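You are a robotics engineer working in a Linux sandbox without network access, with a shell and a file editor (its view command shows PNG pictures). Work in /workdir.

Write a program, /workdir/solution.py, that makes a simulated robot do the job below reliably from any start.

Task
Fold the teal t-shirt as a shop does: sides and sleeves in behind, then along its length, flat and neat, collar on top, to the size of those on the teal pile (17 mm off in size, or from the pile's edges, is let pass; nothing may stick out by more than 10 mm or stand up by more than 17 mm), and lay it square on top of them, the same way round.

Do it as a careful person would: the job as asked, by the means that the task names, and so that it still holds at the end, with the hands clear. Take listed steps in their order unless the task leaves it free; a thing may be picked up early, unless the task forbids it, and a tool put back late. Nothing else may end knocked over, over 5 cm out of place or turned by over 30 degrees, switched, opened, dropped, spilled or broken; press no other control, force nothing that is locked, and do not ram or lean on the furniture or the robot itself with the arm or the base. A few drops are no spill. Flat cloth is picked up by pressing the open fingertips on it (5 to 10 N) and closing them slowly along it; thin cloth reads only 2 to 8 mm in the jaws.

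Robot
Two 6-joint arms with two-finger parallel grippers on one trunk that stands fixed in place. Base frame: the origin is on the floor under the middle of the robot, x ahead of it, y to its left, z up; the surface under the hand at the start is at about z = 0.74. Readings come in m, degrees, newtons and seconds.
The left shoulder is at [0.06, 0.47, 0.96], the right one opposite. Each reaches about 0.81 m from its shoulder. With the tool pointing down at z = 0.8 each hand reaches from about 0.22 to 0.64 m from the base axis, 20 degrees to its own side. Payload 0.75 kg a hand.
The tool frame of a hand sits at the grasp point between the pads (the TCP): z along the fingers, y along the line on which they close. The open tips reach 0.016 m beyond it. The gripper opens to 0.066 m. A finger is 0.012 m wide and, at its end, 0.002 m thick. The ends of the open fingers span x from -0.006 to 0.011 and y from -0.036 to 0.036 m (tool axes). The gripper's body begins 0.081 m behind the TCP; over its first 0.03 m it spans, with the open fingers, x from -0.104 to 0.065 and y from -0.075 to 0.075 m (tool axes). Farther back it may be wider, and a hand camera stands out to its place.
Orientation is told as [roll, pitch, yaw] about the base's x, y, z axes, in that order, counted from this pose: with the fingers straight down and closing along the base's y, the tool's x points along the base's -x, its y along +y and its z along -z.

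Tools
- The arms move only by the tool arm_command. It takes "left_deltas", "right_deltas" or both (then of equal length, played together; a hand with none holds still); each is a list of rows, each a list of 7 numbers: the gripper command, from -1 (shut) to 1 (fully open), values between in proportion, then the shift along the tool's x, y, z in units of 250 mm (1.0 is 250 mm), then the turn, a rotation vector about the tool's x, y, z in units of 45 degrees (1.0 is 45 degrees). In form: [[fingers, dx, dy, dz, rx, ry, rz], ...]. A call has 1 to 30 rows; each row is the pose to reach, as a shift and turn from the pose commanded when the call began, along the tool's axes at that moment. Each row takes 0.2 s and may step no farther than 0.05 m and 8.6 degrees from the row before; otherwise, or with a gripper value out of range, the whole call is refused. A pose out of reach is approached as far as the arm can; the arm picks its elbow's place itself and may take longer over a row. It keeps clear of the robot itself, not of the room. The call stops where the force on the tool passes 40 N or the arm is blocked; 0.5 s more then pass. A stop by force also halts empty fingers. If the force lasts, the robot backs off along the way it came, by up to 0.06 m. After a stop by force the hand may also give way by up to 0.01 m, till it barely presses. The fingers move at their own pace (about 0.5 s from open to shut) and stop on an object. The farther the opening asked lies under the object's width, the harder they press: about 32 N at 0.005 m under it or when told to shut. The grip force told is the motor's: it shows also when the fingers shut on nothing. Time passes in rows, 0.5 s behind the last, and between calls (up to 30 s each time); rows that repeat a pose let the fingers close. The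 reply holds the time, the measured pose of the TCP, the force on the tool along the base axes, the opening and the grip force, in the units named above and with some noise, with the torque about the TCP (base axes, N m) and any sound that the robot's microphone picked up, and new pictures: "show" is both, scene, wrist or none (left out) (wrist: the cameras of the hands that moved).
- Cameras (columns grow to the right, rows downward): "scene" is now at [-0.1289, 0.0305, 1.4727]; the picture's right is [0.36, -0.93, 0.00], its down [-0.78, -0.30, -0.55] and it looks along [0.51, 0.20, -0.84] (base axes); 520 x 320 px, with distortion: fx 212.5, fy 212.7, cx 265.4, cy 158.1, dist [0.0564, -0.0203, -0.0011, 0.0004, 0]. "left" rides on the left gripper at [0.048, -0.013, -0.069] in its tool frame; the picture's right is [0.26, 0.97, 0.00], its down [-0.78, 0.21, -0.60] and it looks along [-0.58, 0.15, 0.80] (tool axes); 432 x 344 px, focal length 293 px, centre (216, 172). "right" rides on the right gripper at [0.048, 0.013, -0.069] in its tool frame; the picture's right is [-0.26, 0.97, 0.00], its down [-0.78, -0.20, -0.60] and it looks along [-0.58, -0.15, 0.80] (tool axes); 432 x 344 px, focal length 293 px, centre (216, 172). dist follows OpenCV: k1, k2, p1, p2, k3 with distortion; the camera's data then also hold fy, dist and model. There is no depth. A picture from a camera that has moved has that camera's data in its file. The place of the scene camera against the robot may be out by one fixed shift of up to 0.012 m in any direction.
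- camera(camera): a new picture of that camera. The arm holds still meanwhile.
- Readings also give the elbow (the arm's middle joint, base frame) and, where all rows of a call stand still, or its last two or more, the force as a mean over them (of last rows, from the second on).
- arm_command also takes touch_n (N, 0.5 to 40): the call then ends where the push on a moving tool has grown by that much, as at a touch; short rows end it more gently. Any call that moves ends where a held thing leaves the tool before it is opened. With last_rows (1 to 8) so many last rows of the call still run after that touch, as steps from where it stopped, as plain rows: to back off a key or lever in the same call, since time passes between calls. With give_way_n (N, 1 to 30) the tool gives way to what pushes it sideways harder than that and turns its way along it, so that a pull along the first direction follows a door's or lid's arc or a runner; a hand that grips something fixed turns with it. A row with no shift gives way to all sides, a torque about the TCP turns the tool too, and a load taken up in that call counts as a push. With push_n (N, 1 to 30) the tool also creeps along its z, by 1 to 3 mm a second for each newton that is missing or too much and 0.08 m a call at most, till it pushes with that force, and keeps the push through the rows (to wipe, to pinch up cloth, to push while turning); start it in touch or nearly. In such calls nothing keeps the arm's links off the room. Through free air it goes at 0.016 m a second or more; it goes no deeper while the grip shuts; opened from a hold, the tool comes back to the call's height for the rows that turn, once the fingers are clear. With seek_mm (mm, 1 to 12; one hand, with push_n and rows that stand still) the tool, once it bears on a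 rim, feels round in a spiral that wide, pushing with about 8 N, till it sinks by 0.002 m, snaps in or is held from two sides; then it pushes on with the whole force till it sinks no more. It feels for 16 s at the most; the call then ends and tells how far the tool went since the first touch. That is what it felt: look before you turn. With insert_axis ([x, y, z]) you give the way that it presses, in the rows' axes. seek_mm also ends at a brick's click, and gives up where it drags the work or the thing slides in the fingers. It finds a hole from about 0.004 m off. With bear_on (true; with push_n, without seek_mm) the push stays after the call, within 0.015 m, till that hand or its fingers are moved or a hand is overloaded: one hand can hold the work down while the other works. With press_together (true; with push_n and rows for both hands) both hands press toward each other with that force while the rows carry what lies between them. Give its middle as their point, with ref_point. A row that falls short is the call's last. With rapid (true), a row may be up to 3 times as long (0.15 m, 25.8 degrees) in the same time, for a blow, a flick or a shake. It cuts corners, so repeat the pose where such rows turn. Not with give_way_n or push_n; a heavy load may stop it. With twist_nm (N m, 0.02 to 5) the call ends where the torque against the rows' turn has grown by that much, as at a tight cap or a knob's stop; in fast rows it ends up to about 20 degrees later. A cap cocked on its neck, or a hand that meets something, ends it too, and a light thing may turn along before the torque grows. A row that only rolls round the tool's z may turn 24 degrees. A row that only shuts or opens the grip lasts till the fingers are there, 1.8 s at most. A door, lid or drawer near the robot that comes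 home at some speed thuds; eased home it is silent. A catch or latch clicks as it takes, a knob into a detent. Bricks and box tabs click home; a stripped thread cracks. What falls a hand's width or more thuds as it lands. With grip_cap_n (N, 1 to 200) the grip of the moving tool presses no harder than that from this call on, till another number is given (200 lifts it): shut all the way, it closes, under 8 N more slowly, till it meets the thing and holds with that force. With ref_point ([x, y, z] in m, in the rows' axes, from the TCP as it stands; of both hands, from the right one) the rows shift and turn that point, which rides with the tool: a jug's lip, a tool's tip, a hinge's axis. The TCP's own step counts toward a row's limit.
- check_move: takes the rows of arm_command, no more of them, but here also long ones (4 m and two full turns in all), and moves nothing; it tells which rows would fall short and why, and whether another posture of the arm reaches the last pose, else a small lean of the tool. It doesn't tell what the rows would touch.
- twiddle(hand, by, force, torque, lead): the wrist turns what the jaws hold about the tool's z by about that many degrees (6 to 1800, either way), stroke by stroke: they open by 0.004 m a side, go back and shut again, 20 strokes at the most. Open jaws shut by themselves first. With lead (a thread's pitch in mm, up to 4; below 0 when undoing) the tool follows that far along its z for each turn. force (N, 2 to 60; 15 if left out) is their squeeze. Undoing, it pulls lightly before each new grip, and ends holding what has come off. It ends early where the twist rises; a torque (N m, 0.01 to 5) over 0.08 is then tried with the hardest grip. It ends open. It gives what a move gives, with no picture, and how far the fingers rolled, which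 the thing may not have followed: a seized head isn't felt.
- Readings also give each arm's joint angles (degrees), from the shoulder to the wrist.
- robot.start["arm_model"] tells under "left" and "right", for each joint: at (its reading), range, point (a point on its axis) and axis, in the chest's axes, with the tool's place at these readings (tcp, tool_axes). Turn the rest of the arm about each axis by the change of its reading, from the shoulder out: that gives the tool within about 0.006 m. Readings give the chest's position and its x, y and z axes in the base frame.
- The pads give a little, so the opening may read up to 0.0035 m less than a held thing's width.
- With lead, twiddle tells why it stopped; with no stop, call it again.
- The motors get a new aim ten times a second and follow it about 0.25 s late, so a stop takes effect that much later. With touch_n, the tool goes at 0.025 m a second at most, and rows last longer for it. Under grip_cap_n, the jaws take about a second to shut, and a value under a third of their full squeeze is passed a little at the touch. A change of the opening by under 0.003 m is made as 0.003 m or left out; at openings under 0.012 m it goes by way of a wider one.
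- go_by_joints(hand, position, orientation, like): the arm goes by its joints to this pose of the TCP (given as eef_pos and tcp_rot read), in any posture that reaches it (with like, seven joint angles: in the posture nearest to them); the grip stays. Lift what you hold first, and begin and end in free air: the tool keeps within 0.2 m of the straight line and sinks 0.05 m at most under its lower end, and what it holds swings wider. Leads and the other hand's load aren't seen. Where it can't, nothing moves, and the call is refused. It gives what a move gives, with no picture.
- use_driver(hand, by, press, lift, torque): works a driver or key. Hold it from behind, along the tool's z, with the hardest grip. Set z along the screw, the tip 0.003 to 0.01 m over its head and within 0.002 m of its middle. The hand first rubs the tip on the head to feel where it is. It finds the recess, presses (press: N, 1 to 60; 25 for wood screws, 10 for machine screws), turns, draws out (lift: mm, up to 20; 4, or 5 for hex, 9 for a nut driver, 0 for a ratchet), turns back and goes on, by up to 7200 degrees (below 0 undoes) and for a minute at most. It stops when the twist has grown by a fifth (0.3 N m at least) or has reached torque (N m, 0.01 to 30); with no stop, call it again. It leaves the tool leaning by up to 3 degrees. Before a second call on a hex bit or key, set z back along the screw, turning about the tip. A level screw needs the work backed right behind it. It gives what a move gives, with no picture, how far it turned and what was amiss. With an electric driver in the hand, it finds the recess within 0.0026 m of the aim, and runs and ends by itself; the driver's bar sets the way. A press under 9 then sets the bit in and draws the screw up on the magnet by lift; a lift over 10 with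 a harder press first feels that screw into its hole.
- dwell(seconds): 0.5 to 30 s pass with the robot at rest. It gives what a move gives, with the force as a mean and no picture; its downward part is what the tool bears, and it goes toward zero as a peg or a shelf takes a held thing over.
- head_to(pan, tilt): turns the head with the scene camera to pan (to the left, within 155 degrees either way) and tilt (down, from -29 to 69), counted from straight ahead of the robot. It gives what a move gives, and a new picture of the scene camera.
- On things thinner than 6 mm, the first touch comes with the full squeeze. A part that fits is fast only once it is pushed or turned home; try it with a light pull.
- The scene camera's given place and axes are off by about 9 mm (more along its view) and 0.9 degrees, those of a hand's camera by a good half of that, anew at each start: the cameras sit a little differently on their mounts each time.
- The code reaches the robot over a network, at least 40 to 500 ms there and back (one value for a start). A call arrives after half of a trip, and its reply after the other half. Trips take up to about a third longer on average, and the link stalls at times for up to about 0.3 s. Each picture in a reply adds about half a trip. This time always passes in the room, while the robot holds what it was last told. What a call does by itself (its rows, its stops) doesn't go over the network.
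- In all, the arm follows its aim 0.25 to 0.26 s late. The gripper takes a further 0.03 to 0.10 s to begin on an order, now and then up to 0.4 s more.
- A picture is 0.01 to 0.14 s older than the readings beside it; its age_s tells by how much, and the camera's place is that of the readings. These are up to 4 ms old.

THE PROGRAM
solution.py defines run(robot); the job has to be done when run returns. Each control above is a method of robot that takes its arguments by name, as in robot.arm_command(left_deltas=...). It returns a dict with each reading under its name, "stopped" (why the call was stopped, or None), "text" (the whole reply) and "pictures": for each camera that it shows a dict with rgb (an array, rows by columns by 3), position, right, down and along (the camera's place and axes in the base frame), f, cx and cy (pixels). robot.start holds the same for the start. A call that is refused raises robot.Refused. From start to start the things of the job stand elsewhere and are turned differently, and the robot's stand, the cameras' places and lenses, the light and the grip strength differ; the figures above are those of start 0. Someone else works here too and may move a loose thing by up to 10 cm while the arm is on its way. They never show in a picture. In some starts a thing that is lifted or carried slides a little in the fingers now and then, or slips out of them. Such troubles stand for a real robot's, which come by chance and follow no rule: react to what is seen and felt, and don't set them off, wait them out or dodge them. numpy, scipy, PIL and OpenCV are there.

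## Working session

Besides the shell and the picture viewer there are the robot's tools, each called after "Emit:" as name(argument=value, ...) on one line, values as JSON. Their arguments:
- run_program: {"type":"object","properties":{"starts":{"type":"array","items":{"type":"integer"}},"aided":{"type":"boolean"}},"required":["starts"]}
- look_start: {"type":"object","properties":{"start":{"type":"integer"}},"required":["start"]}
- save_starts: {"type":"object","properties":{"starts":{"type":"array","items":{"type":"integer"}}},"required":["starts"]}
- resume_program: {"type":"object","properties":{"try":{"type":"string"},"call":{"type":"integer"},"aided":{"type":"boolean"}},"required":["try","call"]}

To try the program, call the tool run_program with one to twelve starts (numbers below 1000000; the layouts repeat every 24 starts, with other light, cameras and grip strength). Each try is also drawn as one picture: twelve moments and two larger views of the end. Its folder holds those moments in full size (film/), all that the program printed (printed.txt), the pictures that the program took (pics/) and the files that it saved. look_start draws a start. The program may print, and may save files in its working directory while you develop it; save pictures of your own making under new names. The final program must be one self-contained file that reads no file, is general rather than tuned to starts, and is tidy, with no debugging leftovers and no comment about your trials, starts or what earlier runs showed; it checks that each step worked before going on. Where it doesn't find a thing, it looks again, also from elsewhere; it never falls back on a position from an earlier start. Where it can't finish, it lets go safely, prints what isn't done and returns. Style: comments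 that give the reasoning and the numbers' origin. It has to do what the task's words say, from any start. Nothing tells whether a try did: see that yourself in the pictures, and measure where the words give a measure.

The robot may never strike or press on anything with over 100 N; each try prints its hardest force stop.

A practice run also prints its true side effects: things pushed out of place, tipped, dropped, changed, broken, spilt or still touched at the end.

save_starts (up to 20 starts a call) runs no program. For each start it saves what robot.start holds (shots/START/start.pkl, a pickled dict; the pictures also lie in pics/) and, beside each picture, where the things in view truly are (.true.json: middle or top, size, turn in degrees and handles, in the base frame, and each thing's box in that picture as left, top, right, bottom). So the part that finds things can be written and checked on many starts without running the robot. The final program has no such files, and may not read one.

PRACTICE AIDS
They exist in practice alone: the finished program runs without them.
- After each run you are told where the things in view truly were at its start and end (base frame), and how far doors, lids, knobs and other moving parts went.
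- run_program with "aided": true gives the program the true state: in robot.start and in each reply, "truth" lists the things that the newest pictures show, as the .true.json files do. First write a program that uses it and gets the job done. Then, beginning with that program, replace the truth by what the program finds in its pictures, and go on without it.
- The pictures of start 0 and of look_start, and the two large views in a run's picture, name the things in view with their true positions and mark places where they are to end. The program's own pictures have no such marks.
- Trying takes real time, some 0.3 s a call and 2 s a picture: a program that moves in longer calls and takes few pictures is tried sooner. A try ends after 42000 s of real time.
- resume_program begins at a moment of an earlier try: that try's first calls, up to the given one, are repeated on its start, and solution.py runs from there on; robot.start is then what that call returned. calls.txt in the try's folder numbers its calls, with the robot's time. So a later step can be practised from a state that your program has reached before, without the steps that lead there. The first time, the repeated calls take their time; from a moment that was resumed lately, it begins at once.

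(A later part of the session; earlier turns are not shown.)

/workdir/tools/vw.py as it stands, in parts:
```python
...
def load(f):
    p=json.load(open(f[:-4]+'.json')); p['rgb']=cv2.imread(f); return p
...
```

```bash
cd /workdir && python - <<'E'
import pickle,json
for i in (0,3):
    s=pickle.load(open(f'shots/{i}/start.pkl','rb'))
    for h in ('left','right'): print(json.dumps(s['arm_model'][h]))
E
grep -h "out of reach" runs/0*_start*/log.txt | grep -o "joint [0-9] at its end\|too far[a-z ]*\|the robot itself[a-z ]*" | sort | uniq -c; grep -A3 "fold_length.carry" runs/023_start2/log.txt | cut -c1-250; grep -h "corner_close_up.*None" -B4 runs/023_start{4,6,7,8,14}/log.txt | grep -v shirt | cut -c1-150
```

```text
{"at": [39.73, 4.21, 0.0, 87.62, -0.01, 89.41, 39.59], "range": [[-175.0, 175.0], [-104.0, 70.0], [0.0, 0.0], [2.0, 178.0], [-175.0, 175.0], [-105.0, 126.0], [-175.0, 175.0]], "point": [[0.06, 0.47, -0.048], [0.06, 0.47, 0.0], [0.06, 0.47, 0.0], [0.1226, 0.418, 0.2948], [0.2763, 0.2902, 0.2884], [0.3532, 0.2263, 0.2852], [0.3515, 0.2278, 0.1805]], "axis": [[0.0, 0.0, -1.0], [0.6391, 0.7691, 0.0], [0.0, 0.0, 0.0], [0.6391, 0.7691, 0.0], [-0.7687, 0.6388, 0.0319], [0.6391, 0.7691, 0.0002], [0.0165, -0.0139, 0.9998]], "slides": [false, false, false, false, false, false, false], "tcp": [0.35, 0.2291, 0.0855], "tool_axes": [[-0.9999, 0.0016, 0.0157], [0.0018, 0.9999, 0.0139], [-0.0157, 0.0139, -0.9998]]}
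{"at": [60.81, 17.86, 0.0, 66.95, 0.01, 96.39, 60.43], "range": [[-175.0, 175.0], [-104.0, 70.0], [0.0, 0.0], [2.0, 178.0], [-175.0, 175.0], [-105.0, 126.0], [-175.0, 175.0]], "point": [[0.06, -0.47, -0.0481], [0.06, -0.47, 0.0], [0.06, -0.47, 0.0], [0.1325, -0.3402, 0.2673], [0.2297, -0.1663, 0.2854], [0.2782, -0.0794, 0.2944], [0.2772, -0.0813, 0.1897]], "axis": [[0.0, 0.0, 1.0], [-0.873, 0.4877, 0.0], [0.0, 0.0, 0.0], [-0.873, 0.4877, 0.0], [0.4857, 0.8694, 0.0904], [-0.873, 0.4877, 0.0002], [-0.0104, -0.0182, -0.9998]], "slides": [false, false, false, false, false, false, false], "tcp": [0.2762, -0.083, 0.0947], "tool_axes": [[-0.9999, -0.0057, 0.0097], [-0.0059, 0.9998, -0.0182], [-0.0096, -0.0182, -0.9998]]}
{"at": [52.54, 20.49, 0.0, 66.7, 0.07, 94.09, 52.29], "range": [[-175.0, 175.0], [-104.0, 70.0], [0.0, 0.0], [2.0, 178.0], [-175.0, 175.0], [-105.0, 126.0], [-175.0, 175.0]], "point": [[0.06, 0.47, -0.048], [0.06, 0.47, 0.0], [0.06, 0.47, 0.0], [0.1578, 0.3424, 0.2602], [0.2793, 0.1838, 0.2699], [0.3401, 0.1045, 0.2748], [0.3385, 0.1063, 0.1701]], "axis": [[0.0, 0.0, -1.0], [0.7938, 0.6082, 0.0], [0.0, 0.0, 0.0], [0.7938, 0.6082, 0.0], [-0.6075, 0.7928, -0.0489], [0.7938, 0.6082, -0.0013], [0.0147, -0.0171, 0.9997]], "slides": [false, false, false, false, false, false, false], "tcp": [0.3372, 0.1079, 0.0751], "tool_axes": [[-0.9999, 0.0035, 0.014], [0.0037, 0.9998, 0.017], [-0.0139, 0.0171, -0.9998]]}
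{"at": [59.91, 10.22, 0.0, 73.42, 0.01, 97.46, 59.67], "range": [[-175.0, 175.0], [-104.0, 70.0], [0.0, 0.0], [2.0, 178.0], [-175.0, 175.0], [-105.0, 126.0], [-175.0, 175.0]], "point": [[0.06, -0.47, -0.048], [0.06, -0.47, 0.0], [0.06, -0.47, 0.0], [0.1161, -0.3732, 0.2847], [0.2157, -0.2012, 0.3068], [0.2656, -0.1152, 0.3179], [0.2645, -0.117, 0.2131]], "axis": [[0.0, 0.0, 1.0], [-0.8652, 0.5014, 0.0], [0.0, 0.0, 0.0], [-0.8652, 0.5014, 0.0], [0.4983, 0.8599, 0.1107], [-0.8653, 0.5013, 0.0002], [-0.0098, -0.0166, -0.9998]], "slides": [false, false, false, false, false, false, false], "tcp": [0.2637, -0.1186, 0.1182], "tool_axes": [[-1.0, -0.0033, 0.0091], [-0.0035, 0.9999, -0.0166], [-0.009, -0.0166, -0.9998]]}
     59 joint 2 at its end
      3 joint 5 at its end
     79 joint 6 at its end
[39] job.fold_length.carry both t=112.0 real=1630  ['right hand out of reach, approached as far as the arm can: row 7 (row 7: joint 6 at its end (1 is at the shoulder); short by 0.012 m and 1.0 degrees)']
     left tip [0.3081, 0.132, 0.9332] [2.3, 27.1, 69.9] err [6, 0, -47] F [-0.3, 0.2, -1.5] gap 0.0018 
     right tip [0.2681, 0.0112, 0.9157] [0.1, 25.8, -110.5] err [14, -12, -64] F [0.5, 0.2, -1.2] gap 0.0034 
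     shirt [[0.562, 0.012, 0.757], [0.528, -0.075, 0.756], [0.3, 0.094, 0.892], [0.376, 0.101, 0.768]] [0.289, 0.102, 0.931] 0.945
     left tip [0.388, 0.1821, 0.7862] [-6.3, 26.4, 49.6] err [2, 8, 4] F [0.4, 0.4, -0.1] gap 0.0355 
     right tip [0.3101, -0.0092, 0.8317] [11.0, 20.3, -102.1] err [-12, -70, 50] F [-0.9, -0.3, -0.8] gap 0.0349 
  > corner_close_up left [0.393, 0.1936] -> [0.396, 0.1938]
  > corner_close_up right [0.3053, 0.0484] -> None
--
[26] job.fold_far_side.pinch both t=80.8 real=1004  
     left tip [0.5783, 0.1333, 0.7709] [-5.3, -50.0, -96.2] err [-3, 3, -11] F [-3.7, 1.0, -0.1] gap 0.0655 
     right tip [0.5, -0.1609, 0.7752] [-2.4, -0.8, -95.8] err [1, -9, -7] F [-1.1, -0.6, 0.2] gap 0.0655 
  > corner_close_up left [0.5977, 0.143] -> None
--
[36] job.fold_far_side.pinch both t=83.8 real=1133  ['left hand out of reach, approached as far as the arm can: row 1 (row 1: joint 2 at its end (1 is
     left tip [0.597, 0.1416, 0.8261] [-1.7, -49.9, -100.6] err [-19, 23, 44] F [-3.1, 1.9, 2.4] gap 0.0428 !!slack -0.038
     right tip [0.4909, -0.1588, 0.7658] [-5.0, -1.0, -97.3] err [-7, -1, -16] F [-2.3, -2.0, 0.5] gap 0.0428 
  > corner_close_up left [0.6332, 0.1303] -> None
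--
[31] job.fold_far_side.pinch both t=81.8 real=1019  ['left hand out of reach, approached as far as the arm can: row 14 (row 14: joint 2 at its end (1 
     left tip [0.6094, 0.151, 0.8354] [-5.0, -47.5, -93.0] err [-19, 36, 53] F [-8.5, 2.6, 2.5] gap 0.066 !!slack -0.045
     right tip [0.4938, -0.1975, 0.8255] [-1.2, -1.6, -90.8] err [-16, -26, 44] F [-2.5, -1.8, 0.2] gap 0.066 
  > corner_close_up left [0.6457, 0.126] -> None
--
[26] job.fold_far_side.pinch both t=87.3 real=1157  ['left hand out of reach, approached as far as the arm can: row 15 (row 15: joint 2 at its end (1 
     left tip [0.5916, 0.1324, 0.808] [-4.6, -50.3, -97.2] err [-8, 2, 26] F [-4.3, 0.8, 0.0] gap 0.066 !!slack -0.012
     right tip [0.5084, -0.1605, 0.8062] [-2.3, -0.5, -96.5] err [-1, -9, 24] F [-2.5, -2.2, 0.1] gap 0.066 
  > corner_close_up left [0.6157, 0.143] -> None
```

```bash
cd /workdir && ls && wc -l src/* exp/f1.py tools/* && cat src/a_base.py
```

```text
exp
pics
runs
shots
solution.py
src
start0
tools
v
  173 src/a_base.py
  162 src/b_vision.py
  292 src/c_job.py
   37 src/z_dev.py
   29 exp/f1.py
   21 tools/core.py
    7 tools/crop.py
   16 tools/miss.py
   18 tools/mont.py
   33 tools/pics.py
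   10 tools/pinches.py
   24 tools/top.py
   23 tools/vw.py
  845 total
"""Folds the teal t-shirt and lays it on the teal pile."""
import math
from collections import namedtuple

import cv2
import numpy as np
from scipy.optimize import least_squares
from scipy.spatial.transform import Rotation
from scipy.stats import siegelslopes

HANDS = ('left', 'right')
SIDE = {'left': 1, 'right': -1}
SHOULDER = {hand: np.array([0.06, 0.47 * SIDE[hand], 0.96]) for hand in HANDS}
TABLE = 0.74
TIP = 0.016          # the fingertips reach this far beyond the TCP
OPEN = 0.066
UP = np.array([0.0, 0.0, 1.0])

# Where a hand is to be: its fingertips, its tool axes and its opening (None keeps it).
Pose = namedtuple('Pose', 'tip axes gap', defaults=[None])


class Trouble(Exception):
    """A step did not work."""


# ---------------------------------------------------------------- geometry

def unit(v):
    return v / np.linalg.norm(v)


def heading(v):
    return math.degrees(math.atan2(v[1], v[0]))


def direction(degrees):
    return np.array([math.cos(math.radians(degrees)), math.sin(math.radians(degrees))])


def left_of(v):
    return np.array([-v[1], v[0]])


def wrap(degrees):
    return (degrees + 180) % 360 - 180


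def over(xy, height):
    """The point at this height over the table."""
    return np.array([xy[0], xy[1], TABLE + height])


def tool_axes(roll_pitch_yaw):
    return Rotation.from_euler('xyz', roll_pitch_yaw, degrees=True).as_matrix() @ np.diag([-1.0, 1.0, -1.0])


def leaned(axes, toward, degrees):
    """The same tool with its wrist leaning toward a level direction."""
    return Rotation.from_rotvec(np.append(left_of(toward), 0) * math.radians(degrees)).as_matrix() @ axes


def pitched(yaw, degrees=0.0):
    """Fingers pointing down and this far ahead; the two fingertips stay level."""
    return leaned(tool_axes([0, 0, yaw]), -direction(yaw), degrees)


def bearing(hand, point):
    return heading(np.asarray(point)[:2] - SHOULDER[hand][:2])


def slack(hand, tip, axes):
    """How far a pose is inside the arm's reach (m).

    From the arm model: the wrist lies 0.2 m behind the TCP, the upper arm (0.306 m, cranked by
    11.3 degrees) and forearm (0.3 m) span 0.6 m, and the shoulder dips by 67 degrees at most.
    """
    wrist = tip - (0.2 + TIP) * axes[:, 2] - SHOULDER[hand]
    span = np.linalg.norm(wrist)
    if span > 0.605:
        return 0.6 - span
    elbow = math.acos(min(1.0, (0.3058 ** 2 + span ** 2 - 0.3 ** 2) / (2 * 0.3058 * span)))
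    dip = math.degrees(math.acos(wrist[2] / span) - elbow) - 11.3
    return min(0.6 - span, 0.001 * (67 - dip))


def reaching(hand, tip, axes, least=0.0, gap=None):
    """The pose with the least lean toward the hand's shoulder that is within reach."""
    tip = np.asarray(tip, float)
    back = -direction(bearing(hand, tip))
    for lean in np.arange(least, 96, 2.0):
        pose = Pose(tip, leaned(axes, back, lean), gap)
        if slack(hand, tip, pose.axes) > 0.004:
            break
    return pose


def level(hand, tip, yaw, least=0.0):
    """Tool axes that reach with the least pitch, so that both fingertips touch down together."""
    sign = 1 if abs(wrap(bearing(hand, tip) - yaw)) <= 90 else -1
    for pitch in np.arange(least, 52, 2.0):
        axes = pitched(yaw, sign * pitch)
        if slack(hand, tip - 0.006 * UP, axes) > 0.001:
            break
    return axes


# ---------------------------------------------------------------- motion

class Arms:
    """Moves the hands along lines between poses and keeps the newest readings."""

    def __init__(self, robot):
        self.robot = robot
        self.reading = robot.start
        self.aim = {hand: self.pose(hand)._replace(gap=OPEN) for hand in HANDS}

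    def pose(self, hand):
        axes = tool_axes(self.reading[hand + '_tcp_rot'])
        return Pose(np.array(self.reading[hand + '_eef_pos']) + TIP * axes[:, 2], axes)

    def tip(self, hand):
        return self.pose(hand).tip

    def holds(self, hand):
        """Shut on nothing the jaws read 0; cloth reads from 1 mm, a big wad still under 20 mm."""
        return 0.0008 < self.reading[hand + '_finger_gap'] < 0.02

    def move(self, *stations, step=0.048, turn=8.4, **options):
        """Goes through the stations, each {hand: Pose}, by at most step (m) and turn (degrees) a row."""
        hands = list(stations[0])
        rows = {hand: [self.aim[hand]] for hand in hands}
        for station in stations:
            legs = {hand: self._leg(rows[hand][-1], station[hand]) for hand in hands}
            count = max(1, *(math.ceil(max(length / step, angle / turn)) for length, angle, _ in legs.values()))
            for hand in hands:
                rows[hand] += [legs[hand][2](i / count) for i in range(1, count + 1)]
        show = options.pop('show', 'none')
        total = len(rows[hands[0]]) - 1
        for first in range(0, total, 30):
            last = min(first + 30, total)
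            deltas = {hand + '_deltas': [self._row(rows[hand][first], pose) for pose in rows[hand][first + 1:last + 1]]
                      for hand in hands}
            self.reading = self.robot.arm_command(**deltas, **options, show=show if last == total else 'none')
            cut_short = self.reading['stopped'] or 'out of reach' in self.reading['text']
            for hand in hands:
                self.aim[hand] = rows[hand][last]
                if cut_short or 'push_n' in options:
                    # Such a call ends elsewhere than its rows say, and the next one counts from there.
                    self.aim[hand] = self.pose(hand)._replace(gap=self.aim[hand].gap)
            if cut_short:
                return False
        return True

    @staticmethod
    def _leg(start, end):
        """Length, turn and course of the straight way of the TCP between two poses."""
        begin = start.tip - TIP * start.axes[:, 2]
        shift = end.tip - TIP * end.axes[:, 2] - begin
        spin = Rotation.from_matrix(start.axes.T @ end.axes).as_rotvec()
        opening = 0.0 if end.gap is None else end.gap - start.gap

        def at(share):
            axes = start.axes @ Rotation.from_rotvec(spin * share).as_matrix()
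            return Pose(begin + shift * share + TIP * axes[:, 2], axes, start.gap + opening * share)
        return np.linalg.norm(shift), math.degrees(np.linalg.norm(spin)), at

    @staticmethod
    def _row(origin, pose):
        shift = origin.axes.T @ (pose.tip - origin.tip - TIP * (pose.axes - origin.axes)[:, 2])
        spin = Rotation.from_matrix(origin.axes.T @ pose.axes).as_rotvec(degrees=True)
        return [float(v) for v in (np.clip(2 * pose.gap / OPEN - 1, -1, 1), *(shift / 0.25), *(spin / 45))]
```

```bash
cd /workdir && cat src/b_vision.py
```

```text
# ---------------------------------------------------------------- pictures

class View:
    """A picture with its camera, corrected by a turn and a shift in the camera's own axes."""

    def __init__(self, picture, correction=np.zeros(6)):
        self.picture = picture
        self.rgb = np.asarray(picture['rgb'], np.float32)
        axes = np.column_stack([picture['right'], picture['down'], picture['along']])
        self.eye = np.array(picture['position']) + axes @ correction[3:]
        self.axes = axes @ Rotation.from_rotvec(correction[:3]).as_matrix()

    def pixels(self, points):
        p = self.picture
        local = (points - self.eye) @ self.axes
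        depth = np.maximum(local[..., 2], 1e-3)
        x, y = np.clip(local[..., 0] / depth, -2, 2), np.clip(local[..., 1] / depth, -2, 2)
        k1, k2, p1, p2, k3 = p.get('dist', (0, 0, 0, 0, 0))
        r2 = x * x + y * y
        radial = np.maximum(1 + r2 * (k1 + r2 * (k2 + r2 * k3)), 0.8)
        u = x * radial + 2 * p1 * x * y + p2 * (r2 + 2 * x * x)
        v = y * radial + 2 * p2 * x * y + p1 * (r2 + 2 * y * y)
        return np.stack([u * p['f'] + p['cx'], v * p.get('fy', p['f']) + p['cy']], -1)

    def colours(self, grid, height):
        """The picture laid out on a grid of (x, y) places at this height; black where it ends."""
        points = np.concatenate([grid, np.full(grid.shape[:2] + (1,), TABLE + height)], -1)
        at = self.pixels(points).astype(np.float32)
        return cv2.remap(self.rgb, at[..., 0], at[..., 1], cv2.INTER_LINEAR)

    def patches(self, grid, height, without=None):
        """The outlines of the teal patches on a grid, as (x, y) points, largest first.

        What the solid with the corners `without` covers in the picture is left out.
        """
        cell = grid[1, 0, 0] - grid[0, 0, 0]
        teal = tealness(self.colours(grid, height))
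        if without is not None:
            rays = without - self.eye
            cover = self.eye[:2] + rays[:, :2] * ((TABLE + height - self.eye[2]) / rays[:, 2:])
            cells = np.round((cover - grid[0, 0]) / cell).astype(np.int32)[:, ::-1]
            cv2.fillConvexPoly(teal, cv2.convexHull(np.ascontiguousarray(cells)), -1.0)
        sure = cv2.morphologyEx((teal > 0.07).astype(np.uint8), cv2.MORPH_OPEN, np.ones((3, 3)))
        # The edge lies half way from wood to cloth; the grey robot does too, so only next to sure cloth.
        mask = (cv2.dilate(sure, np.ones((5, 5))) > 0) & (teal > -0.03)
        contours, _ = cv2.findContours(mask.astype(np.uint8), cv2.RETR_EXTERNAL, cv2.CHAIN_APPROX_NONE)
        contours = sorted(contours, key=cv2.contourArea, reverse=True)
        return [grid[c[:, 0, 1], c[:, 0, 0]] for c in contours if cv2.contourArea(c) * cell ** 2 > 1e-4]


def grid_round(centre, reach, cell):
    """Places (x, y) in rows and columns, out to reach on each side of centre."""
    xs, ys = (np.arange(c - r, c + r, cell) for c, r in zip(centre, np.broadcast_to(reach, 2)))
    return np.stack(np.meshgrid(xs, ys, indexing='ij'), -1)


def tealness(rgb):
    """About +0.2 on the cloth, -0.25 on wood and 0 on the robot, in light and in shadow."""
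    return (np.minimum(rgb[..., 1], rgb[..., 2]) - rgb[..., 0]) / (rgb.sum(-1) + 10)


def area(outline):
    return cv2.contourArea(cv2.convexHull(outline.astype(np.float32)))


def farthest(points, way, band=0.002):
    """The middle of the points that lie farthest along a direction."""
    along = points @ way
    return points[along >= along.max() - band].mean(0)


def edge(outline, outward, middle, reach):
    """A point on the outline's straight edge and its normal, from the stretch within reach of middle."""
    along = left_of(outward)
    places = (outline - middle) @ along
    rim = [farthest(outline[near], outward, 0.001) for near in
           (np.abs(places - place) < 0.003 for place in np.arange(-reach, reach, 0.005)) if near.any()]
    if len(rim) < 8:
        raise Trouble('an edge of the shirt is not in view')
    x, y = ((np.array(rim) - middle) @ np.column_stack([along, outward])).T
    slope, offset = siegelslopes(y, x)          # by medians, so a hand before the edge does no harm
    return middle + offset * outward, unit(outward - slope * along)


def print_marks(view, outline, height):
    """The places of the white and of the yellow print within an outline."""
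    grid = grid_round(outline.mean(0), 0.2, 0.002)
    inside = np.zeros(grid.shape[:2], np.uint8)
    cells = np.round((outline - grid[0, 0]) / 0.002).astype(np.int32)[:, ::-1]
    cv2.fillConvexPoly(inside, cv2.convexHull(np.ascontiguousarray(cells)), 1)
    inside = cv2.erode(inside, np.ones((7, 7))) > 0
    rgb = view.colours(grid, height)
    teal = np.median(rgb[inside], 0)
    bright = inside & (rgb[..., 0] > teal[0] + 0.6 * teal[1])
    yellow = rgb[..., 2] < 0.7 * rgb[..., 0]
    return grid[bright & ~yellow & (rgb[..., 2] > 1.2 * teal[2])], grid[bright & yellow]


def print_direction(white, yellow):
    """The way up the print, toward the collar: the yellow word runs across, below the white hills."""
    up = unit(white.mean(0) - np.median(yellow, 0))
    for _ in range(3):
        word = yellow[(yellow - white.mean(0)) @ up < -0.005]
        across = np.linalg.svd(word - word.mean(0), full_matrices=False)[2][0]
        up = left_of(across) * np.sign(left_of(across) @ up)
    return up


def visible_tip(pose):
    """The last 5 mm of the fingers are too thin for the scene camera; their middle lies at tool x = 2.5 mm."""
    return pose.tip + pose.axes @ np.array([0.0025, 0.0, -0.005])


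def fingertip_pixel(view, empty, pose):
    """Where the shut fingers end in a scene picture, or None; empty is that picture without the hands."""
    expected, behind = view.pixels(np.array([visible_tip(pose), pose.tip - 0.03 * pose.axes[:, 2]]))
    pointing = unit(expected - behind)
    offsets = np.stack(np.meshgrid(*[np.arange(-16, 16, 0.2)] * 2), -1)
    at = (expected + offsets).astype(np.float32)
    now, before = (cv2.remap(v.rgb, at[..., 0], at[..., 1], cv2.INTER_LINEAR) for v in (view, empty))
    if np.mean(tealness(before) < -0.05) < 0.9:
        return None
    ratio = now[..., 0] / (before[..., 0] + 1)
    # Half way from the wood's brightness to the black fingers'.
    dark = ratio < (np.percentile(ratio, 75) + np.percentile(ratio, 3)) / 2
    count, labels, stats, _ = cv2.connectedComponentsWithStats(dark.astype(np.uint8))
    if count < 2 or np.percentile(ratio, 3) > 0.55:
        return None
    end = farthest(offsets[labels == 1 + np.argmax(stats[1:, cv2.CC_STAT_AREA])], pointing, 0.8)
    return expected + end if np.abs(end).max() < 13 else None


def scene_correction(picture, tips, pixels):
    """The camera's turn and shift that bring the fingertips to their pixels.

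    The residuals are weighed by what is stated of them: the arms read to about a pixel, and the
    camera is off by about 0.9 degrees and, with its fixed shift, by about 12 mm.
    """
    spread = np.array([math.radians(0.7)] * 3 + [0.009] * 3)

    def residuals(scaled):
        return np.append(View(picture, scaled * spread).pixels(tips) - pixels, scaled)
    return least_squares(residuals, np.zeros(6), loss='soft_l1', f_scale=2.0).x * spread


def wrist_correction(pictures, pose):
    """The hand camera's shift across its view that puts the shut fingertips at their peak in its pictures."""
    # The fingers ride with the camera, so they alone are dark in every picture.
    bright = cv2.GaussianBlur(np.max([np.asarray(p['rgb'], np.float32).max(-1) for p in pictures], 0), (0, 0), 1.0)
    view = View(pictures[-1])
    peak = pose.tip + 0.0085 * pose.axes[:, 0]      # the corner of the fingers' end that faces the camera
    expected = view.pixels(peak)
    u, v = np.round(expected).astype(int)
    window = bright[v - 60:v + 70, u - 70:u + 70].astype(np.uint8)
    dark = cv2.threshold(window, 0, 1, cv2.THRESH_BINARY_INV | cv2.THRESH_OTSU)[1]
    _, labels, stats, _ = cv2.connectedComponentsWithStats(dark)
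    rows, columns = np.nonzero(labels == 1 + np.argmax(stats[1:, cv2.CC_STAT_AREA]))
    found = farthest(np.column_stack([columns + u - 70, rows + v - 60]), np.array([0, -1]), 2)
    depth = (peak - view.eye) @ view.axes[:, 2]
    return np.array([0, 0, 0, *((expected - found) * depth / view.picture['f']), 0])
```

```bash
cd /workdir && cat src/c_job.py
```

```text
# ---------------------------------------------------------------- the job

PILE_WIDTH, PILE_LENGTH, PILE_HEIGHT = 0.189, 0.229, 0.062
HALF_BODY = 0.1625

# A corner to pinch: where the scene camera sees it, the direction in which it is the outermost bit,
# the way from it to the middle of the grip, the direction of the outer finger, and how the hand stands.
Corner = namedtuple('Corner', 'place outward inset outer yaw pitch roll opening', defaults=[0.0, 0.0, 0.04])


class Frame(namedtuple('Frame', 'origin along')):
    """A level frame; `across` points to the left of `along`."""

    @property
    def across(self):
        return left_of(self.along)

    def at(self, along, across):
        return self.origin + along * self.along + across * self.across

    def of(self, points):
        return (np.asarray(points)[..., :2] - self.origin) @ np.column_stack([self.along, self.across])


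class Job:
    def __init__(self, robot):
        self.robot = robot
        self.arms = Arms(robot)
        self.correction = {camera: np.zeros(6) for camera in ('scene', *HANDS)}
        self.pile = None

    # ---- looking

    def view(self, camera):
        return View(self.arms.reading['pictures'][camera], self.correction[camera])

    def stand_back(self, *before, hands=HANDS):
        """Takes the hands up and aside, where they hide neither the shirt nor the pile."""
        aside = {h: Pose(np.array([0.3, 0.45 * SIDE[h], 1.12]), pitched(-20 * SIDE[h], 25), OPEN) for h in hands}
        self.arms.move(*before, aside, show='scene')

    def shirt(self, height=0.005):
        """The shirt's outline in the newest scene picture."""
        pile = np.array([over(self.pile.at(a * (PILE_LENGTH / 2 + 0.02), b * (PILE_WIDTH / 2 + 0.02)), z)
                         for a in (-1, 1) for b in (-1, 1) for z in (0, PILE_HEIGHT)])
        patches = self.view('scene').patches(grid_round((0.56, -0.2), (0.36, 0.65), 0.002), height, pile)
        if not patches or area(patches[0]) < 0.008:
            raise Trouble('the shirt is not in view')
        return patches[0]

    def calibrate(self):
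        """Finds how the cameras sit, by showing them the shut fingertips at places all over the table."""
        self.stand_back()
        self.arms.reading = self.robot.head_to(pan=-15, tilt=47)
        empty = self.view('scene')
        tips, pixels, close_ups = [], [], {hand: [] for hand in HANDS}
        for places in (((0.27, 0.22), (0.27, -0.15)), ((0.42, 0.2), (0.45, -0.2)), ((0.58, 0.15), (0.6, -0.2)),
                       ((0.55, 0.03), (0.66, -0.42)), ((0.27, 0.05), (0.6, -0.6))):
            station = {h: reaching(h, over(place, 0.12), pitched(-70 * SIDE[h], 30), gap=0.0)
                       for h, place in zip(HANDS, places)}
            self.arms.move(station, station, show='both')
            for hand in HANDS:
                close_ups[hand].append(self.arms.reading['pictures'][hand])
                pixel = fingertip_pixel(self.view('scene'), empty, self.arms.pose(hand))
                if pixel is not None:
                    tips.append(visible_tip(self.arms.pose(hand)))
                    pixels.append(pixel)
        if tips:
            self.correction['scene'] = scene_correction(empty.picture, np.array(tips), np.array(pixels))
        for hand in HANDS:
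            self.correction[hand] = wrist_correction(close_ups[hand], self.arms.pose(hand))
        self.stand_back()

    def find_pile(self):
        """The pile is the teal patch with the white print on top; its collar lies beyond the print."""
        view = self.view('scene')
        best = (0, None)
        for outline in view.patches(grid_round((0.5, -0.2), (0.36, 0.65), 0.002), PILE_HEIGHT):
            if 0.03 < area(outline) < 0.09:
                marks = print_marks(view, outline, PILE_HEIGHT - 0.003)
                if len(marks[0]) > best[0]:
                    best = (len(marks[0]), outline, marks)
        if best[0] < 100:
            raise Trouble('the pile is not in view')
        white, yellow = best[2]
        along = print_direction(white, yellow)
        self.pile = Frame(white.mean(0) + 0.052 * along, along)

    # ---- gripping

    def grip_axes(self, hand, corner, place, roll):
        return leaned(level(hand, over(place, 0.002), corner.yaw, corner.pitch) if corner.pitch >= 0
                      else pitched(corner.yaw, corner.pitch), corner.outer, roll)

    def corner_close_up(self, hand, corner, height=0.004):
        """The corner as the hand's own camera sees it, or None."""
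        patches = self.view(hand).patches(grid_round(corner.place, 0.06, 0.001), height)
        near = [p[np.linalg.norm(p - corner.place, axis=1) < 0.035] for p in patches]
        if not any(len(p) for p in near):
            return None
        found = farthest(np.concatenate(near), corner.outward)
        return found if np.linalg.norm(found - corner.place) < 0.031 else None

    def pinch(self, corners, hover=0.035, via=()):
        """Pinches corners off the table, {hand: Corner}; a hand that misses aims anew."""
        arms = self.arms
        corners = dict(corners)
        for attempt, extra_roll in enumerate((0, 4, -3, 7)):
            axes = {h: self.grip_axes(h, c, c.place + c.inset, c.roll + extra_roll) for h, c in corners.items()}

            def above(height, gap=None):
                return {h: Pose(over(c.place + c.inset, height), axes[h], gap) for h, c in corners.items()}
            arms.move(*([*via, above(hover + 0.04, OPEN)] if attempt == 0 else []), above(hover + 0.007, OPEN), show='wrist')
            for hand, corner in corners.items():
                found = self.corner_close_up(hand, corner)
                if found is None:
                    raise Trouble('a corner is not where it was seen')
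                corners[hand] = corner._replace(place=found, inset=corner.inset - 0.002 * attempt * corner.outer)
            # The soft joints trail their aim by millimetres: take that out on the way down, twice.
            for height in (0.024, 0.011):
                station = {}
                for hand, corner in corners.items():
                    trail = (arms.tip(hand) - arms.aim[hand].tip)[:2]
                    lead = axes[hand][:2, 2] * 0.008
                    station[hand] = Pose(over(corner.place + corner.inset - lead - 0.9 * trail, height), axes[hand], corner.opening)
                arms.move(station, show='wrist' if height < 0.02 else 'none')
            # Press, then close along the table; a hair's shift in each row keeps it to its 0.2 s.
            closing = [{h: Pose(p.tip + 0.0006 * (i % 2 == 0) * p.axes[:, 0], p.axes, share * p.gap) for h, p in station.items()}
                       for i, share in enumerate((0.6, 0.2, 0, 0, 0))]
            arms.move(*[station] * 3, *closing, push_n=min(5 + 2 * attempt, 8), show='both')
            corners = {h: c for h, c in corners.items() if not arms.holds(h)}
            if not corners:
                return
            arms.move({h: Pose(arms.aim[h].tip + 0.012 * UP, arms.aim[h].axes, 0.02) for h in corners})
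        raise Trouble('the cloth does not come into the fingers')

    def carry(self, *stations, **options):
        """Moves with cloth in the hands and checks that it is still there."""
        done = self.arms.move(*stations, **options)
        if not all(self.arms.holds(hand) for hand in stations[0]):
            raise Trouble('the cloth slipped out of the fingers')
        if not done:
            raise Trouble('a move was cut short')

    def let_go(self, sweep=np.zeros(2), hands=HANDS):
        """Opens a little, brushes the pinched end flat in the direction of sweep, and stands back."""
        held = {hand: self.arms.aim[hand] for hand in hands}
        self.stand_back(*({h: Pose(p.tip + np.append(sweep * share, rise), p.axes, gap) for h, p in held.items()}
                          for share, rise, gap in ((0, 0.001, 0.012), (0.5, 0.002, 0.025), (1, 0.004, None),
                                                   (1, 0.07, None), (1, 0.14, None))), hands=hands)

    # ---- the steps

    def spread(self):
        """Lifts the heap by its outermost bits, shakes it out and draws it onto the table."""
        heap = self.shirt(0.01)
        corners = {}
        for hand, outward in (('left', direction(140)), ('right', direction(-100))):
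            place = farthest(heap, outward)
            inward = unit(heap.mean(0) - place)
            yaw = bearing(hand, place)
            corners[hand] = Corner(place, outward, 0.018 * inward, -inward, yaw, pitch=14, opening=0.055)
        self.pinch(corners, hover=0.06)

        def apart(x, half, height, pitch, yaw=50, y=0.0):
            return {h: Pose(over((x, y + SIDE[h] * half), height), pitched(-SIDE[h] * yaw, pitch)) for h in HANDS}
        off = {h: Pose(self.arms.tip(h) + [0, 0.01 * SIDE[h], 0.09], self.arms.aim[h].axes) for h in HANDS}
        self.carry(off, apart(0.458, 0.18, 0.42, 50), apart(0.458, 0.216, 0.42, 50))
        shakes = [apart(0.458, 0.206, 0.5, 50), apart(0.458, 0.186, 0.36, 50)] * 2
        self.carry(*shakes, apart(0.458, 0.206, 0.42, 50), apart(0.458, 0.216, 0.42, 50), step=0.149, turn=25, rapid=True)
        self.carry(apart(0.63, 0.214, 0.33, 58, 35, 0.08), apart(0.383, 0.218, 0.055, 20, y=0.08),
                   apart(0.303, 0.219, 0.017, 15, y=0.08))
        self.let_go()

    def lay_crosswise(self):
        """Hangs the shirt by one side's cuff and hem corner and draws it face down across the table."""
        outline = self.shirt()
        hem_left, hem_right = farthest(outline, direction(40)), farthest(outline, direction(-40))
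        if abs(np.linalg.norm(hem_left - hem_right) - 2 * HALF_BODY) > 0.03:
            raise Trouble('the shirt did not come open')
        leftward = unit(hem_left - hem_right)
        ahead = -left_of(leftward)
        outward = unit(farthest(outline, -leftward) - (hem_right - 0.22 * ahead + 0.05 * leftward))
        cuff = farthest(outline, outward)
        self.pinch({'left': Corner(cuff, outward, -0.012 * outward, outward, bearing('left', cuff), pitch=14),
                    'right': Corner(hem_right, unit(ahead - leftward), 0.007 * leftward - 0.014 * ahead, -leftward, 25)},
                   via=[{'left': reaching('left', over((0.30, 0.0), 0.16), pitched(-60), 15),
                         'right': reaching('right', over((0.52, -0.2), 0.16), pitched(25), 15)}])

        def hanging(x, height, lean=0, hem_ahead=0.0, hem_lower=0.083):
            return {'left': reaching('left', over((x, 0.15), height), pitched(-75), lean),
                    'right': reaching('right', over((x + hem_ahead, -0.17), height - hem_lower), pitched(-60), lean)}
        off = {h: Pose(self.arms.tip(h) + 0.055 * UP, self.arms.aim[h].axes) for h in HANDS}
        rising = {'left': reaching('left', over((0.31, 0.03), 0.24), pitched(-66), 25),
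                  'right': reaching('right', over((0.57, -0.12), 0.18), pitched(0), 25)}
        self.carry(off, rising, hanging(0.46, 0.40, 25, 0.03), hanging(0.50, 0.52, 45), step=0.045)
        self.carry(hanging(0.70, 0.51, 60), hanging(0.70, 0.47, 60), step=0.04)
        self.carry(hanging(0.48, 0.33, 25, 0.015, 0.08), hanging(0.25, 0.19, 0, 0.04, 0.072), step=0.04, show='scene')

    def fold_near_side(self):
        """Lays the side that still hangs from the hands over onto the shirt's back."""
        middle = (self.arms.tip('left') + self.arms.tip('right'))[:2] / 2
        point, normal = edge(self.shirt(), np.array([1.0, 0.0]), middle + [0.22, -0.06], 0.08)
        frame = Frame(point - HALF_BODY * normal, -left_of(normal))
        along = frame.of(middle)[0]
        fold, cuff, hem = 0.097, 0.225, 0.142

        def sides(at_cuff, at_hem):
            return {'left': reaching('left', over(frame.at(along - 0.1575, at_cuff[0]), at_cuff[1]), pitched(-90)),
                    'right': reaching('right', over(frame.at(along + 0.1575, at_hem[0]), at_hem[1]), pitched(-80))}
        self.carry(sides((-fold - 0.02, cuff - fold), (-fold - 0.005, hem - fold + 0.005)),
                   sides((-fold + 0.04, 0.8 * (cuff - fold)), (-fold + 0.015, hem - fold)),
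                   sides((cuff - 2 * fold, 0.016), (hem - 2 * fold, 0.014)), step=0.03, show='both')
        self.let_go(0.012 * frame.across)

    def near_fold_frame(self):
        outline = self.shirt()
        middle = (outline.min(0) + outline.max(0)) / 2
        point, normal = edge(outline, np.array([-1.0, 0.0]), middle, 0.18)
        return outline, Frame(point - normal * PILE_WIDTH / 2, left_of(normal))

    def fold_far_side(self):
        """Folds the far side and its sleeve in, so that a strip as wide as the pile is left."""
        outline, frame = self.near_fold_frame()
        along, across = frame.along, frame.across
        to_cuff, to_hem = unit(across - 0.35 * along), unit(across + along)
        hem_part = outline[frame.of(outline)[:, 0] > 0.1]
        yaw = heading(along)
        self.pinch({'left': Corner(farthest(outline, to_cuff), to_cuff, 0.014 * along - 0.015 * across, across, yaw - 5, roll=2),
                    'right': Corner(farthest(hem_part, to_hem), to_hem, -0.007 * across - 0.014 * along, across, yaw, roll=2)})
        _, frame = self.near_fold_frame()
        (cuff_along, cuff), (hem_along, hem) = (frame.of(self.arms.tip(hand)) for hand in HANDS)
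        fold = PILE_WIDTH / 2 - 0.002

        def sides(at_cuff, at_hem):
            return {'left': reaching('left', over(frame.at(cuff_along, at_cuff[0]), at_cuff[1]), pitched(yaw)),
                    'right': reaching('right', over(frame.at(hem_along, at_hem[0]), at_hem[1]), pitched(yaw))}
        self.carry(sides((cuff - 0.04, 0.05), (hem, 0.006)), sides((2 * hem - cuff - 0.01, 0.07), (hem - 0.01, 0.025)),
                   sides((2 * fold - cuff + 0.05, 0.055), (2 * fold - hem + 0.04, 0.042)),
                   sides((2 * fold - cuff, 0.02), (2 * fold - hem, 0.014)), step=0.03, show='both')
        self.let_go(-0.012 * frame.across)

    def rectangle(self, along, reach, height=0.006):
        """The folded shirt's frame, length and width; along is roughly its long direction."""
        outline = self.shirt(height)
        middle = outline.mean(0)
        (left, left_normal), (right, right_normal) = (edge(outline, side * left_of(along), middle, reach) for side in (1, -1))
        frame = Frame((left + right) / 2, -left_of(unit(left_normal - right_normal)))
        ends = frame.of(outline)[:, 0]
        return (Frame(frame.at((ends.min() + ends.max()) / 2, 0), frame.along), np.ptp(ends),
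                (left - right) @ frame.across)

    def slide(self, stations, push):
        """Presses the open right hand on the shirt and slides it through (place, yaw) stations."""
        def pressed(place, yaw, height=0.02):
            return {'right': Pose(over(place, height), level('right', over(place, 0.002), yaw), OPEN)}
        self.arms.move(pressed(*stations[0], 0.12), pressed(*stations[0]))
        self.arms.move(*[pressed(*stations[0])] * 4, *(pressed(*s) for s in stations[1:]), step=0.035, push_n=push, show='both')
        here = self.arms.aim['right']
        self.stand_back({'right': Pose(here.tip + 0.14 * UP, here.axes)}, hands=('right',))

    def turn_strip(self):
        """Turns the strip so that the collar is next to the robot, where both hands reach it."""
        frame, length, _ = self.rectangle(np.array([0.0, -1.0]), 0.17)
        start, end = frame.at(0.025, 0), np.array([0.29 + length / 2 + 0.025, 0.0])
        yaw = heading(frame.across)
        self.slide([(start + (end - start) * share, yaw + (90 - yaw) * share) for share in np.linspace(0, 1, 7)], 6)

    def fold_length(self):
        """Lays the collar end over onto the hem."""
        frame, length, width = self.rectangle(np.array([1.0, 0.0]), 0.17)
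        outline = self.shirt()
        yaw = heading(frame.along)
        corners = {}
        for hand in HANDS:
            outward = unit(SIDE[hand] * frame.across - frame.along)
            corners[hand] = Corner(farthest(outline, outward), outward, P['deep'] * frame.along - 0.02 * SIDE[hand] * frame.across,
                                   -frame.along, yaw + 90 * SIDE[hand], pitch=-P['out'], roll=P['roll'], opening=P['open'])
        self.pinch(corners)
        grips = {hand: frame.of(self.arms.tip(hand)) for hand in HANDS}
        start = np.mean([grip[0] for grip in grips.values()])

        def collar(along, height, lean=0):
            return {h: reaching(h, over(frame.at(along + grips[h][0] - start, grips[h][1]), height),
                                leaned(pitched(yaw + 90 * SIDE[h], -P['out']), frame.along, lean)) for h in HANDS}
        self.carry(collar(start, 0.08), collar(start - P['back'], P['raise']), step=0.035, show='both')
        hem = frame.of(edge(self.shirt(), frame.along, frame.at(0.0, 0), 0.05)[0])[0]
        end = hem - P['short']
        self.carry(collar(end - 0.2, P['raise'] - 0.01), collar(end - 0.09, 0.11, P['lean'] / 2), collar(end, 0.03, P['lean']), step=0.035, show='both')
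        self.let_go(P['sweep'] * frame.along)
```

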